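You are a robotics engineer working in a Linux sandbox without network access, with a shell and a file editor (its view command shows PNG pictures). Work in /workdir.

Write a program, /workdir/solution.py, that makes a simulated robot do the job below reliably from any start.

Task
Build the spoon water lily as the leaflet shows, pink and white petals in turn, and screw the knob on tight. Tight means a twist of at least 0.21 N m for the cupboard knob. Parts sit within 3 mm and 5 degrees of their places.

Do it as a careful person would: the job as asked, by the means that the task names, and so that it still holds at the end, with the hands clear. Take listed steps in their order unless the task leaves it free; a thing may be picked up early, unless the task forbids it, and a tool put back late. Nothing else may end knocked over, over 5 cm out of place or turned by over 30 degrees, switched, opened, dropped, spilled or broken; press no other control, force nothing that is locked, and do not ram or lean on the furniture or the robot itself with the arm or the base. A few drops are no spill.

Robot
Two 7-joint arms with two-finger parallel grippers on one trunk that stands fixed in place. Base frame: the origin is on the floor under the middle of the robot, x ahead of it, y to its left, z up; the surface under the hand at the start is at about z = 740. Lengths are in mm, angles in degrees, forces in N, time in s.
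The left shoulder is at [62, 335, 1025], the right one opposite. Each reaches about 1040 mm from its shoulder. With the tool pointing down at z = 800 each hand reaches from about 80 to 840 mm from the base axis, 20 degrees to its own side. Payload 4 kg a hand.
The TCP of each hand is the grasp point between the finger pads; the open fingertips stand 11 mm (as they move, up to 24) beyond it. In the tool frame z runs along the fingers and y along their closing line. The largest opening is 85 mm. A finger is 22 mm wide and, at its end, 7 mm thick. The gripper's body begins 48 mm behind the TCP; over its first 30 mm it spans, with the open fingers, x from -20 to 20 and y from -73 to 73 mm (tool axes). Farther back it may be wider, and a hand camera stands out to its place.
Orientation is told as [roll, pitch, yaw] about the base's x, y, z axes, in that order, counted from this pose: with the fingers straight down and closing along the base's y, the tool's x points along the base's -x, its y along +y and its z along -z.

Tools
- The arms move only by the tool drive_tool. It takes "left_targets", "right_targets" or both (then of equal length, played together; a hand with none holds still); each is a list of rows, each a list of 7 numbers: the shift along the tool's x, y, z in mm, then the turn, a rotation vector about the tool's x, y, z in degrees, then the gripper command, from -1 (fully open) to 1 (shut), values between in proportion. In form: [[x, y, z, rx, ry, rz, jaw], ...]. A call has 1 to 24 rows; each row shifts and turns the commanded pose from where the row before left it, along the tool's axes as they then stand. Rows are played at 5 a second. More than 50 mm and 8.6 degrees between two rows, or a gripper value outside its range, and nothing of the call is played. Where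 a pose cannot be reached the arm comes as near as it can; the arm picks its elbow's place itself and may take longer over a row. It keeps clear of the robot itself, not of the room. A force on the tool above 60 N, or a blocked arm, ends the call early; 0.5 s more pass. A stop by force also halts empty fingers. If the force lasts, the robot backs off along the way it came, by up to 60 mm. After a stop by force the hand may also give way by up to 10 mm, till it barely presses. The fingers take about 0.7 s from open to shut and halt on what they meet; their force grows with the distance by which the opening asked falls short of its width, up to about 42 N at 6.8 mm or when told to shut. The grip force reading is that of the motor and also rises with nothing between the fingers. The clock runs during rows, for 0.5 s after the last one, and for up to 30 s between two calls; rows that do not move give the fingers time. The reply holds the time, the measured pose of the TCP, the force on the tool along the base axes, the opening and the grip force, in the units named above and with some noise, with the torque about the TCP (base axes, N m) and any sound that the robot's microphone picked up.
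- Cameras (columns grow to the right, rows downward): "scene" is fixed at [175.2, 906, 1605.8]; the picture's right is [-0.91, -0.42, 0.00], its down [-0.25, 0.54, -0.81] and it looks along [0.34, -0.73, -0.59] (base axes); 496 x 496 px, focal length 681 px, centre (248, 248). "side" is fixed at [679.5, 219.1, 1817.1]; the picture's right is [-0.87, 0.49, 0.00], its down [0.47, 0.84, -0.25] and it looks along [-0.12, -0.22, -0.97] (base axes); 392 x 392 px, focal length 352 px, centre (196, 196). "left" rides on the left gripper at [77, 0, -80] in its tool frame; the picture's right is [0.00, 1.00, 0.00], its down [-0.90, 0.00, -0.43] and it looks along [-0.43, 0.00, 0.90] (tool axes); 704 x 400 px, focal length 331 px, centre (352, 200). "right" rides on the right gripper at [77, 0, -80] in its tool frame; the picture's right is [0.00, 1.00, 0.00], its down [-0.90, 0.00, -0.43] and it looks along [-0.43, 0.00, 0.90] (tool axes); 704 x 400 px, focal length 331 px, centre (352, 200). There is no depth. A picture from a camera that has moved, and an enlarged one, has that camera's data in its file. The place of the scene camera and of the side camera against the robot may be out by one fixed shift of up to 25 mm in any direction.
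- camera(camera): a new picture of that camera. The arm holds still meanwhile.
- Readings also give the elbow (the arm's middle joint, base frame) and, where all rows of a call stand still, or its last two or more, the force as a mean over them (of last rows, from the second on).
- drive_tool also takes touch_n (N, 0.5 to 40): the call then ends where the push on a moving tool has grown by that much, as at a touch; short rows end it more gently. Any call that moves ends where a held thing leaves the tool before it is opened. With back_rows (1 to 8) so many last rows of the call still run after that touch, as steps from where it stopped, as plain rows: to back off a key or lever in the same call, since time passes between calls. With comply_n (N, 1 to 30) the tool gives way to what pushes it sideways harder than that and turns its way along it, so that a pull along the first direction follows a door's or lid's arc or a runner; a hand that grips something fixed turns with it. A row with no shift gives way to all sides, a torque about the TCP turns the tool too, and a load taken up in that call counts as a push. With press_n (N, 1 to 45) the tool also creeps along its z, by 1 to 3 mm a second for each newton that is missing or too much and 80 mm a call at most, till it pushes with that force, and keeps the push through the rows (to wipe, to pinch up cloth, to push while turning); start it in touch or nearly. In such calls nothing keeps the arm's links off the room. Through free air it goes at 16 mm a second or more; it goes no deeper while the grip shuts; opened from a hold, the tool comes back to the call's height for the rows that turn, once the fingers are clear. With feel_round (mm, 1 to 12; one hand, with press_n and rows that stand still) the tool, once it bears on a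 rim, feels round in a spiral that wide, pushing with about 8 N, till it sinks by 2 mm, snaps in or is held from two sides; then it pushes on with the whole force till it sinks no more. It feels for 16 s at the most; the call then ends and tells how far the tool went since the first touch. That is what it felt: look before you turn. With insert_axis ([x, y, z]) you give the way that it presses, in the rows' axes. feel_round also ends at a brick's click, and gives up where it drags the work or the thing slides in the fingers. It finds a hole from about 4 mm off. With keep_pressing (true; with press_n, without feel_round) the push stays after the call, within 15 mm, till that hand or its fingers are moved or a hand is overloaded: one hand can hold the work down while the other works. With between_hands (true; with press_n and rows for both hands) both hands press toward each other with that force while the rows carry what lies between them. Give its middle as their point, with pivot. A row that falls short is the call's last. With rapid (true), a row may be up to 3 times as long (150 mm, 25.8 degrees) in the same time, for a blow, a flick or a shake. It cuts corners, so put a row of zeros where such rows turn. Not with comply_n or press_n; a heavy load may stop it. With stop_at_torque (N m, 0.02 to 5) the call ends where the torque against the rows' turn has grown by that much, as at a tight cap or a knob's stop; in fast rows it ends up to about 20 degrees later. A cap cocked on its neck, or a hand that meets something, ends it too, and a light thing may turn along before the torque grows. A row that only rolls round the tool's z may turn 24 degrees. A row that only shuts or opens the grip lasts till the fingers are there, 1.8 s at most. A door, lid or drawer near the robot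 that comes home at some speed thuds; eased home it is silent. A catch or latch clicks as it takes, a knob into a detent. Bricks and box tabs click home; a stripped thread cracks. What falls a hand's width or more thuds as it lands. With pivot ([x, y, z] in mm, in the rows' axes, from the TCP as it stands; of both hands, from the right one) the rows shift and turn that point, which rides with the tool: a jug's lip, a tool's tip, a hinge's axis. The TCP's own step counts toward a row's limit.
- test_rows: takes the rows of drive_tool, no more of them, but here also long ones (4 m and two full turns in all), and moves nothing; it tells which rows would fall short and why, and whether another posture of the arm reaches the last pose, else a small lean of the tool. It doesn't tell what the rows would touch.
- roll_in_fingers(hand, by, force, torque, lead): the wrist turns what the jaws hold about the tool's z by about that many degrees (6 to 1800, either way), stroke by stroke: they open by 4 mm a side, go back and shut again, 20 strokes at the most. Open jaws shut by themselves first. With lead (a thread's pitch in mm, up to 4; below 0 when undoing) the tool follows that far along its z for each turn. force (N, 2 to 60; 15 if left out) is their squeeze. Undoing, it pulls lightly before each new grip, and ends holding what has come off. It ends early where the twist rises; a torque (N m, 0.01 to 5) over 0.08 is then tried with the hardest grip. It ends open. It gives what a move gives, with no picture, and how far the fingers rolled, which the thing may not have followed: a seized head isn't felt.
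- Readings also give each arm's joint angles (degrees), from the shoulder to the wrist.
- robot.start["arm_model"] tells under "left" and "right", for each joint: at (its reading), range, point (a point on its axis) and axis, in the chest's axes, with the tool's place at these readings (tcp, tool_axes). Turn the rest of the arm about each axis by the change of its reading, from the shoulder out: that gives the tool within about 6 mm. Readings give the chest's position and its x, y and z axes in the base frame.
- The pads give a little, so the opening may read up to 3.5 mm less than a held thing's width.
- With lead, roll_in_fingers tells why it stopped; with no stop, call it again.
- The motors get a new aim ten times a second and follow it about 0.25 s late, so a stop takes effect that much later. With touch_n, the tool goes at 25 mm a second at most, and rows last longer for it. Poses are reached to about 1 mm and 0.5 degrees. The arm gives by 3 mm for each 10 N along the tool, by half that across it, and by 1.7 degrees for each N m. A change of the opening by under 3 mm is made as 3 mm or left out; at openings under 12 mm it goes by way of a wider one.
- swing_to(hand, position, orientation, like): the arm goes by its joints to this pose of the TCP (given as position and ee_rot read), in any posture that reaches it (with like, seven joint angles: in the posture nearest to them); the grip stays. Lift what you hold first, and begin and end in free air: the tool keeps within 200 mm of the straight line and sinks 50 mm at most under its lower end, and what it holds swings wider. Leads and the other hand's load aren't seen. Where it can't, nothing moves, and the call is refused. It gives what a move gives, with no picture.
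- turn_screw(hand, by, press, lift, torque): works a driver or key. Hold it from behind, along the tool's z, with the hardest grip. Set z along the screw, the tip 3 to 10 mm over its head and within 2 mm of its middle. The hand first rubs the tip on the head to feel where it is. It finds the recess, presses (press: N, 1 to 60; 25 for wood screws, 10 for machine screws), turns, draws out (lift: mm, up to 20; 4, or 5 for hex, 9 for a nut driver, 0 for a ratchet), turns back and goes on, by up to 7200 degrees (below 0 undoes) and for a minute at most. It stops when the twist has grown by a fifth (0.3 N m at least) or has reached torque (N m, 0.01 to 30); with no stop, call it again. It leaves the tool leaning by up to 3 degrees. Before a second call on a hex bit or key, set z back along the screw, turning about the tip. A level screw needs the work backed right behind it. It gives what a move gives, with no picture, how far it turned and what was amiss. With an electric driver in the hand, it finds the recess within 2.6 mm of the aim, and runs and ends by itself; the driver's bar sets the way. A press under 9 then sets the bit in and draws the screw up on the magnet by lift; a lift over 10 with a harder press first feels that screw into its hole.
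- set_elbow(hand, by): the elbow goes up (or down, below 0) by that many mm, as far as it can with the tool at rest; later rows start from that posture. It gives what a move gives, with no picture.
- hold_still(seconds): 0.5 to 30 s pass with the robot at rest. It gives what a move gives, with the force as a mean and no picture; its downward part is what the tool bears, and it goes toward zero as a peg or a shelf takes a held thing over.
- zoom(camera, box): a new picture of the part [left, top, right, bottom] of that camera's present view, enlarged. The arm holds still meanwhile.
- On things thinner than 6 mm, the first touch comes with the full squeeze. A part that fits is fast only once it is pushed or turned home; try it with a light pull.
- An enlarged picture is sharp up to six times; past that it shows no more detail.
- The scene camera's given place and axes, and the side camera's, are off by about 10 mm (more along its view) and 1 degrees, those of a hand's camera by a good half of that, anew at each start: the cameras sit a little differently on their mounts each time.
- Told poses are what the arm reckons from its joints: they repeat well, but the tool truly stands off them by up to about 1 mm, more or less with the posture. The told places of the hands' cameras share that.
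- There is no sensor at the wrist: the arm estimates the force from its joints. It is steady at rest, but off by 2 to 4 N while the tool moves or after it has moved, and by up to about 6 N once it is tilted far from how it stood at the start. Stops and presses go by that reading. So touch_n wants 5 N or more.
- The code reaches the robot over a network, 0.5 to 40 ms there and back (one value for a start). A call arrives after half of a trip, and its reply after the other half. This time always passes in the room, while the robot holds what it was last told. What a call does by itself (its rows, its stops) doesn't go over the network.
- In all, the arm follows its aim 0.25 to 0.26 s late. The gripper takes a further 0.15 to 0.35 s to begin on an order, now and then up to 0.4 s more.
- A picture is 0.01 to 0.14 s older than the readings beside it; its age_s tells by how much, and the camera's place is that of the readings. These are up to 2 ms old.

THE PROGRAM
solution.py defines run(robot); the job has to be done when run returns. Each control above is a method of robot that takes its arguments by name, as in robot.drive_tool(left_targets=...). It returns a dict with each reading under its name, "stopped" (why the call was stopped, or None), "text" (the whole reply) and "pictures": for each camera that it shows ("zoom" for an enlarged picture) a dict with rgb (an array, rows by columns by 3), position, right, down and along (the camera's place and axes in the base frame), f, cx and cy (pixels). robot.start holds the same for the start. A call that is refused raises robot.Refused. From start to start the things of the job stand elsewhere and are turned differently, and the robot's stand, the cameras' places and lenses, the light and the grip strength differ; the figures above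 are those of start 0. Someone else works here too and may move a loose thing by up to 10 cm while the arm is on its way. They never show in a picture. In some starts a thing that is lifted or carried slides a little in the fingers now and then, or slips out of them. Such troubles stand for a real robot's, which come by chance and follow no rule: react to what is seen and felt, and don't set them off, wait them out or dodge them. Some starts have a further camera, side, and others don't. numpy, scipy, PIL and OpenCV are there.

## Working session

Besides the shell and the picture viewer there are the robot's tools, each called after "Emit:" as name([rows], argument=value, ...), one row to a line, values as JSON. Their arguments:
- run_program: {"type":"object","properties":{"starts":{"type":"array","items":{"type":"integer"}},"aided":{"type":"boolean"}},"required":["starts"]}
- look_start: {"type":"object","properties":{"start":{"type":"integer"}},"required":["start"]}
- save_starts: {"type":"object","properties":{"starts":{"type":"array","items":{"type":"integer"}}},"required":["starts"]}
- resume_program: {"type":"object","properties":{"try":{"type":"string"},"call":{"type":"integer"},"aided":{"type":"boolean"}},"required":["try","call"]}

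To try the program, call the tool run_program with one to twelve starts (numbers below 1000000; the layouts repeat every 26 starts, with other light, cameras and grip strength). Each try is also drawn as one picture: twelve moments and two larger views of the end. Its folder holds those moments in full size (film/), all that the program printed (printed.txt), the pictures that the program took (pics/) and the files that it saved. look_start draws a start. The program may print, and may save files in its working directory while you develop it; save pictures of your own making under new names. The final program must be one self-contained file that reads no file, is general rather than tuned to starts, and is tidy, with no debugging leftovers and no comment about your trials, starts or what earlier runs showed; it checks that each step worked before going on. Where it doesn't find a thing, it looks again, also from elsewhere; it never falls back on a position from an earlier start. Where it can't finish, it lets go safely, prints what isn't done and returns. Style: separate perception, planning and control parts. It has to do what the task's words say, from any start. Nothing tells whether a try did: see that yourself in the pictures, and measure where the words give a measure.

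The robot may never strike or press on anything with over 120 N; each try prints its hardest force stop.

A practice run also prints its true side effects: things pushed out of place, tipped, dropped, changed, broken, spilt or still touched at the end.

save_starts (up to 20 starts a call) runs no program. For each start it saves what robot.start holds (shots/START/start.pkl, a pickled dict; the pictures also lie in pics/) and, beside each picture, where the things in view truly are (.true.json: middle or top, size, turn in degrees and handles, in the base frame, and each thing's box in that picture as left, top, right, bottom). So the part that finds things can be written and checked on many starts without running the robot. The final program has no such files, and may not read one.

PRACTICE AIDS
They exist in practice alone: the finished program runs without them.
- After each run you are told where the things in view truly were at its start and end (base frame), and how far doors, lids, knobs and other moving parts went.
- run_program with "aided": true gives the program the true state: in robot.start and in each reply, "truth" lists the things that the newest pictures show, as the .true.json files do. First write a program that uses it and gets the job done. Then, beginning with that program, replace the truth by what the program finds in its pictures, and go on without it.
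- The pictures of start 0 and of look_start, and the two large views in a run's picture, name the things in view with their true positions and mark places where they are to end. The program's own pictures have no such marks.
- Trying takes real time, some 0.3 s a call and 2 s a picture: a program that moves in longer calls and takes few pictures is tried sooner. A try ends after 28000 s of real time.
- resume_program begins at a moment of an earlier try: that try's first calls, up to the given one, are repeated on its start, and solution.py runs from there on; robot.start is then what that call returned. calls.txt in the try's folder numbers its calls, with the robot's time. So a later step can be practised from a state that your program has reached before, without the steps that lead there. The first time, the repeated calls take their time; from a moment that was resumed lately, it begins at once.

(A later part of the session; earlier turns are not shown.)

View /workdir/v/top.png

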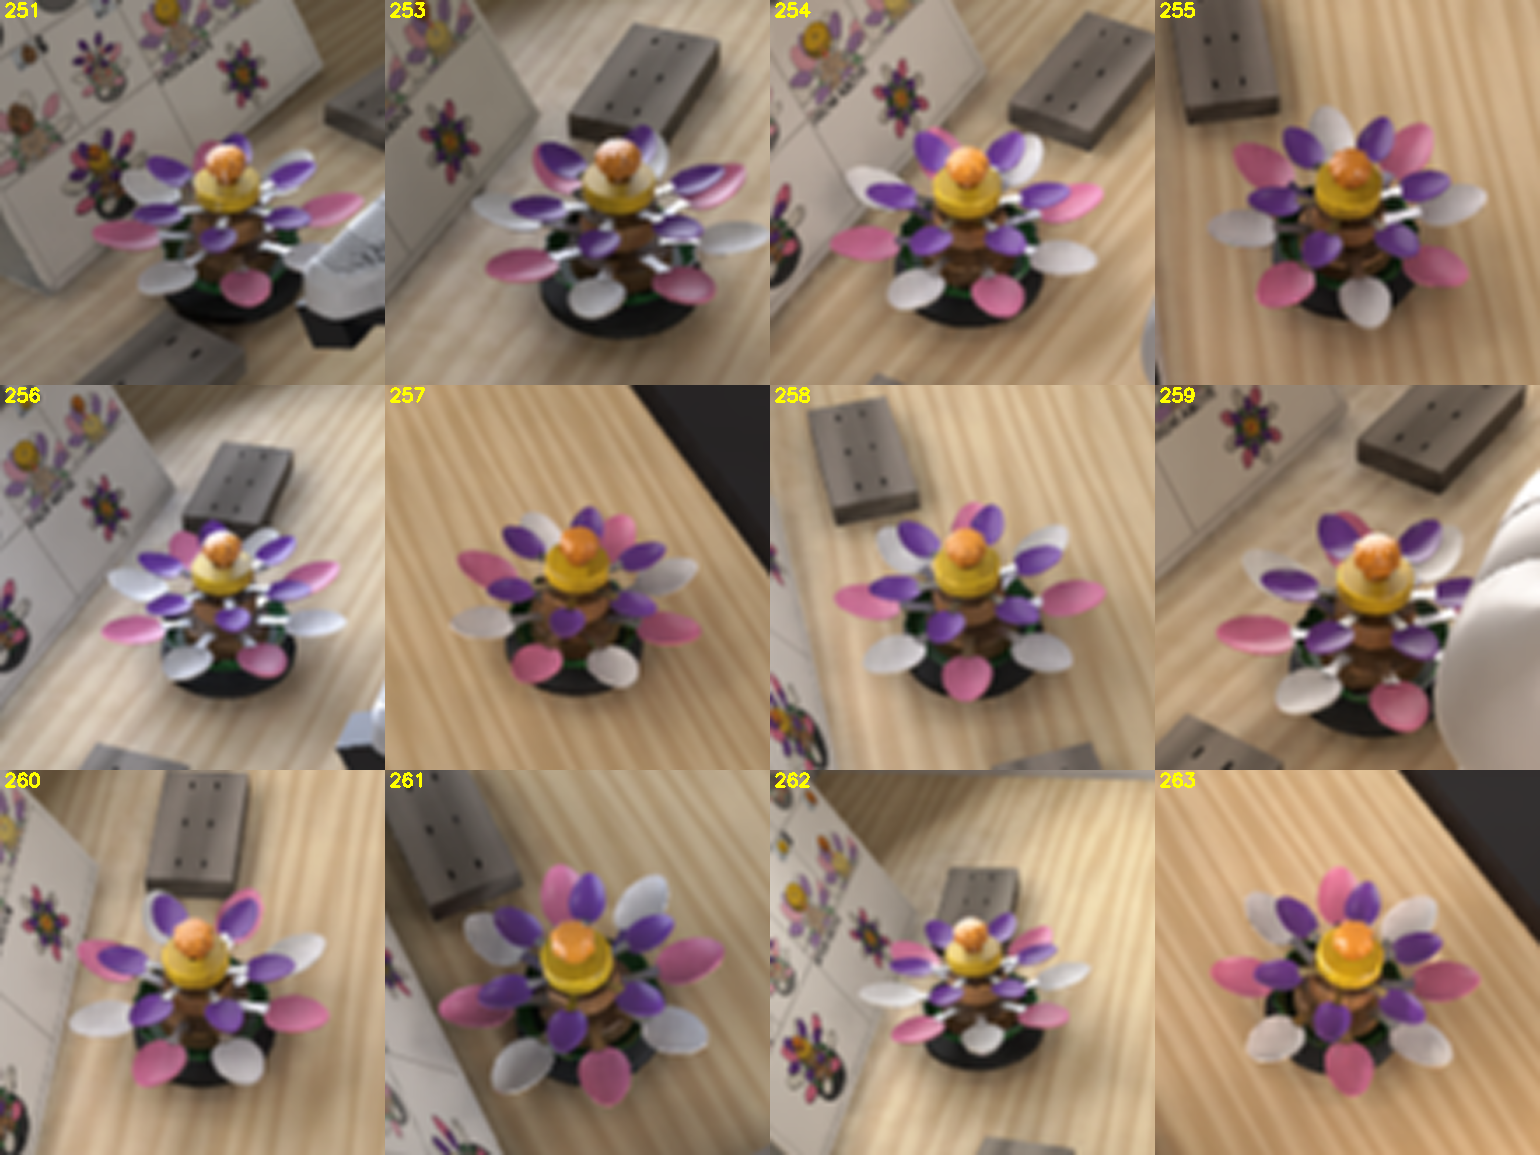

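```bash
cd /workdir && head -3 runs/070_start254/calls.txt | cut -c1-250; for s in 251 253 254 255 256 257 258 259 260 261 262 263; do echo "$s: left-tool $(grep -c -i 'left the tool' runs/070_start$s/calls.txt) thud $(grep -c -i 'thud' runs/070_start$s/calls.txt) crack $(grep -c -i 'crack' runs/070_start$s/calls.txt)"; cmp runs/070_start$s/solution.py solution.py; done; grep -n -i "left the tool" runs/070_start254/calls.txt | cut -c1-250; grep -n -B14 -A6 "is not between the fingers" solution.py; ls runs/070_start254/film; ls runs/070_start254/pics | wc -l
```

```text
1 3.4 s swing_to
2 11.1 s swing_to
3 18.7 s swing_to
251: left-tool 0 thud 0 crack 0
253: left-tool 0 thud 0 crack 0
254: left-tool 0 thud 0 crack 0
255: left-tool 0 thud 0 crack 0
256: left-tool 0 thud 0 crack 0
257: left-tool 0 thud 0 crack 0
258: left-tool 0 thud 0 crack 0
259: left-tool 0 thud 0 crack 0
260: left-tool 0 thud 0 crack 0
261: left-tool 0 thud 0 crack 0
262: left-tool 0 thud 0 crack 0
263: left-tool 0 thud 0 crack 0
2272-        expect(self.planner.pick_cost(hand.name, thing, grasp) < max(planned + 1, Planner.DETOUR),
2273-               f"there is less room round the {thing.kind} than it seemed")
2274-        hand.settle(grasp.backed(thing.pose @ grasp.tool, 8), fingertip(grasp.width) * Z)
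2275-
2276-    def seize(self, pick):
2277-        self.reach_for(pick)
2278-        hand, thing, grasp = self.hand, pick.thing, pick.grasp
2279-        hand.line(thing.pose @ grasp.tool, pace=2, still=1, touch_n=7)
2280-        arrived = np.linalg.norm((hand.pose - thing.pose @ grasp.tool)[:3, 3]) < 2.5
2281-        if arrived:
2282-            hand.grip(0)
2283-        if not arrived or not max(grasp.width - 6, 1.5) < hand.opening < grasp.width + 2.5:
2284-            hand.grip(grasp.opening)
2285-            hand.move(grasp.backed(hand.pose, self.NEAR))
2286:            self.lose(thing, "is not between the fingers as it should be" if arrived else "is barred to the fingers")
2287-        self.world.forget(thing)
2288-
2289-    def take(self, pick):
2290-        self.seize(pick)
2291-        self.grasp, self.firm = replace(pick.grasp, reach=0.0), pick.grasp.firm
2292-        self.gripped = inverse(self.hand.pose) @ pick.thing.pose
00_0s.png
01_44s.png
02_100s.png
03_157s.png
04_290s.png
05_413s.png
06_641s.png
07_879s.png
08_1084s.png
09_1266s.png
10_1557s.png
11_1853s.png
608
```

View /workdir/runs/070_start254/film.png

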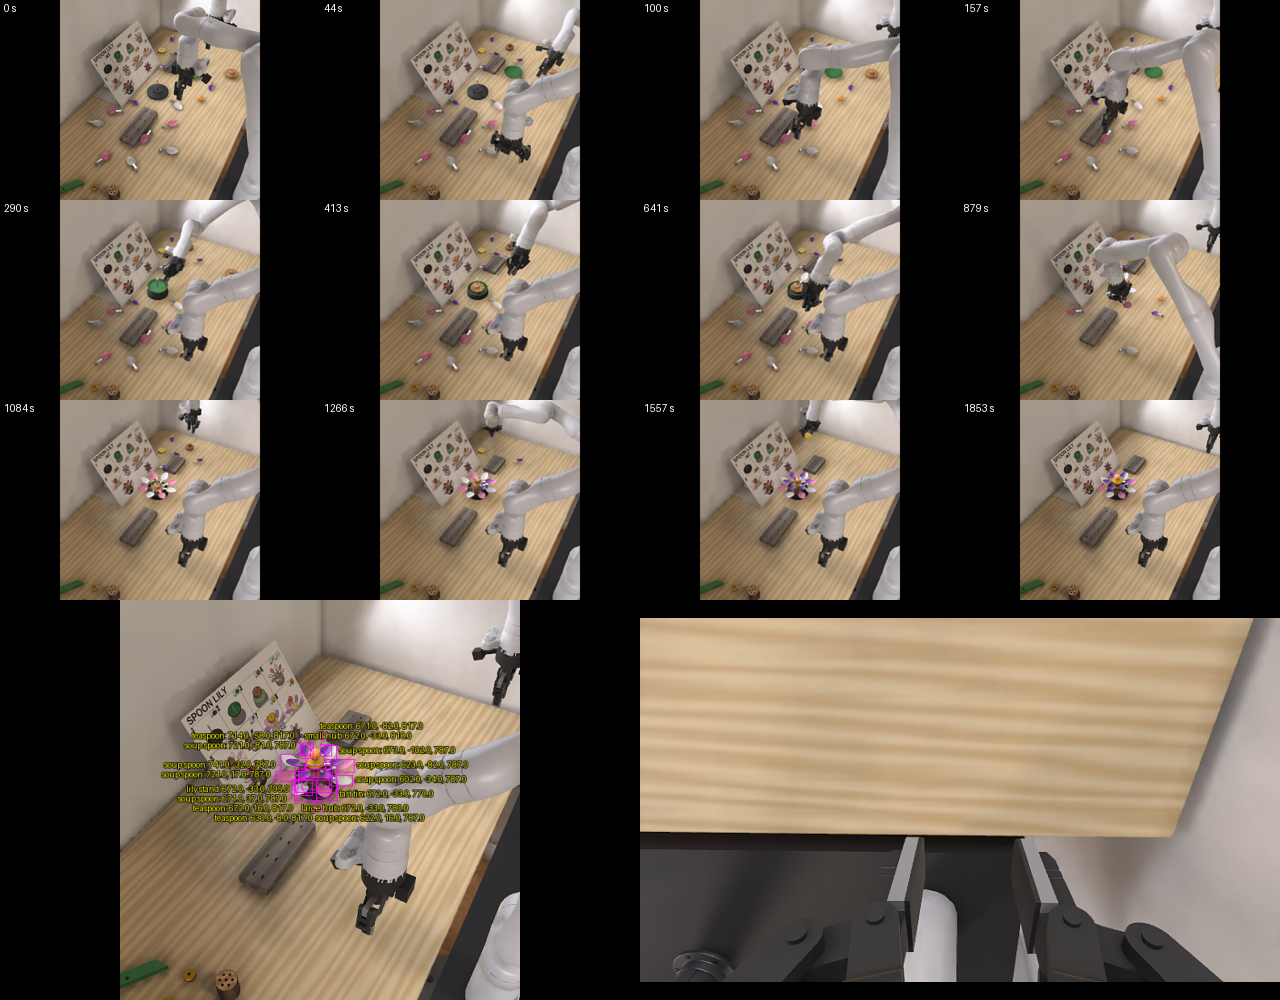

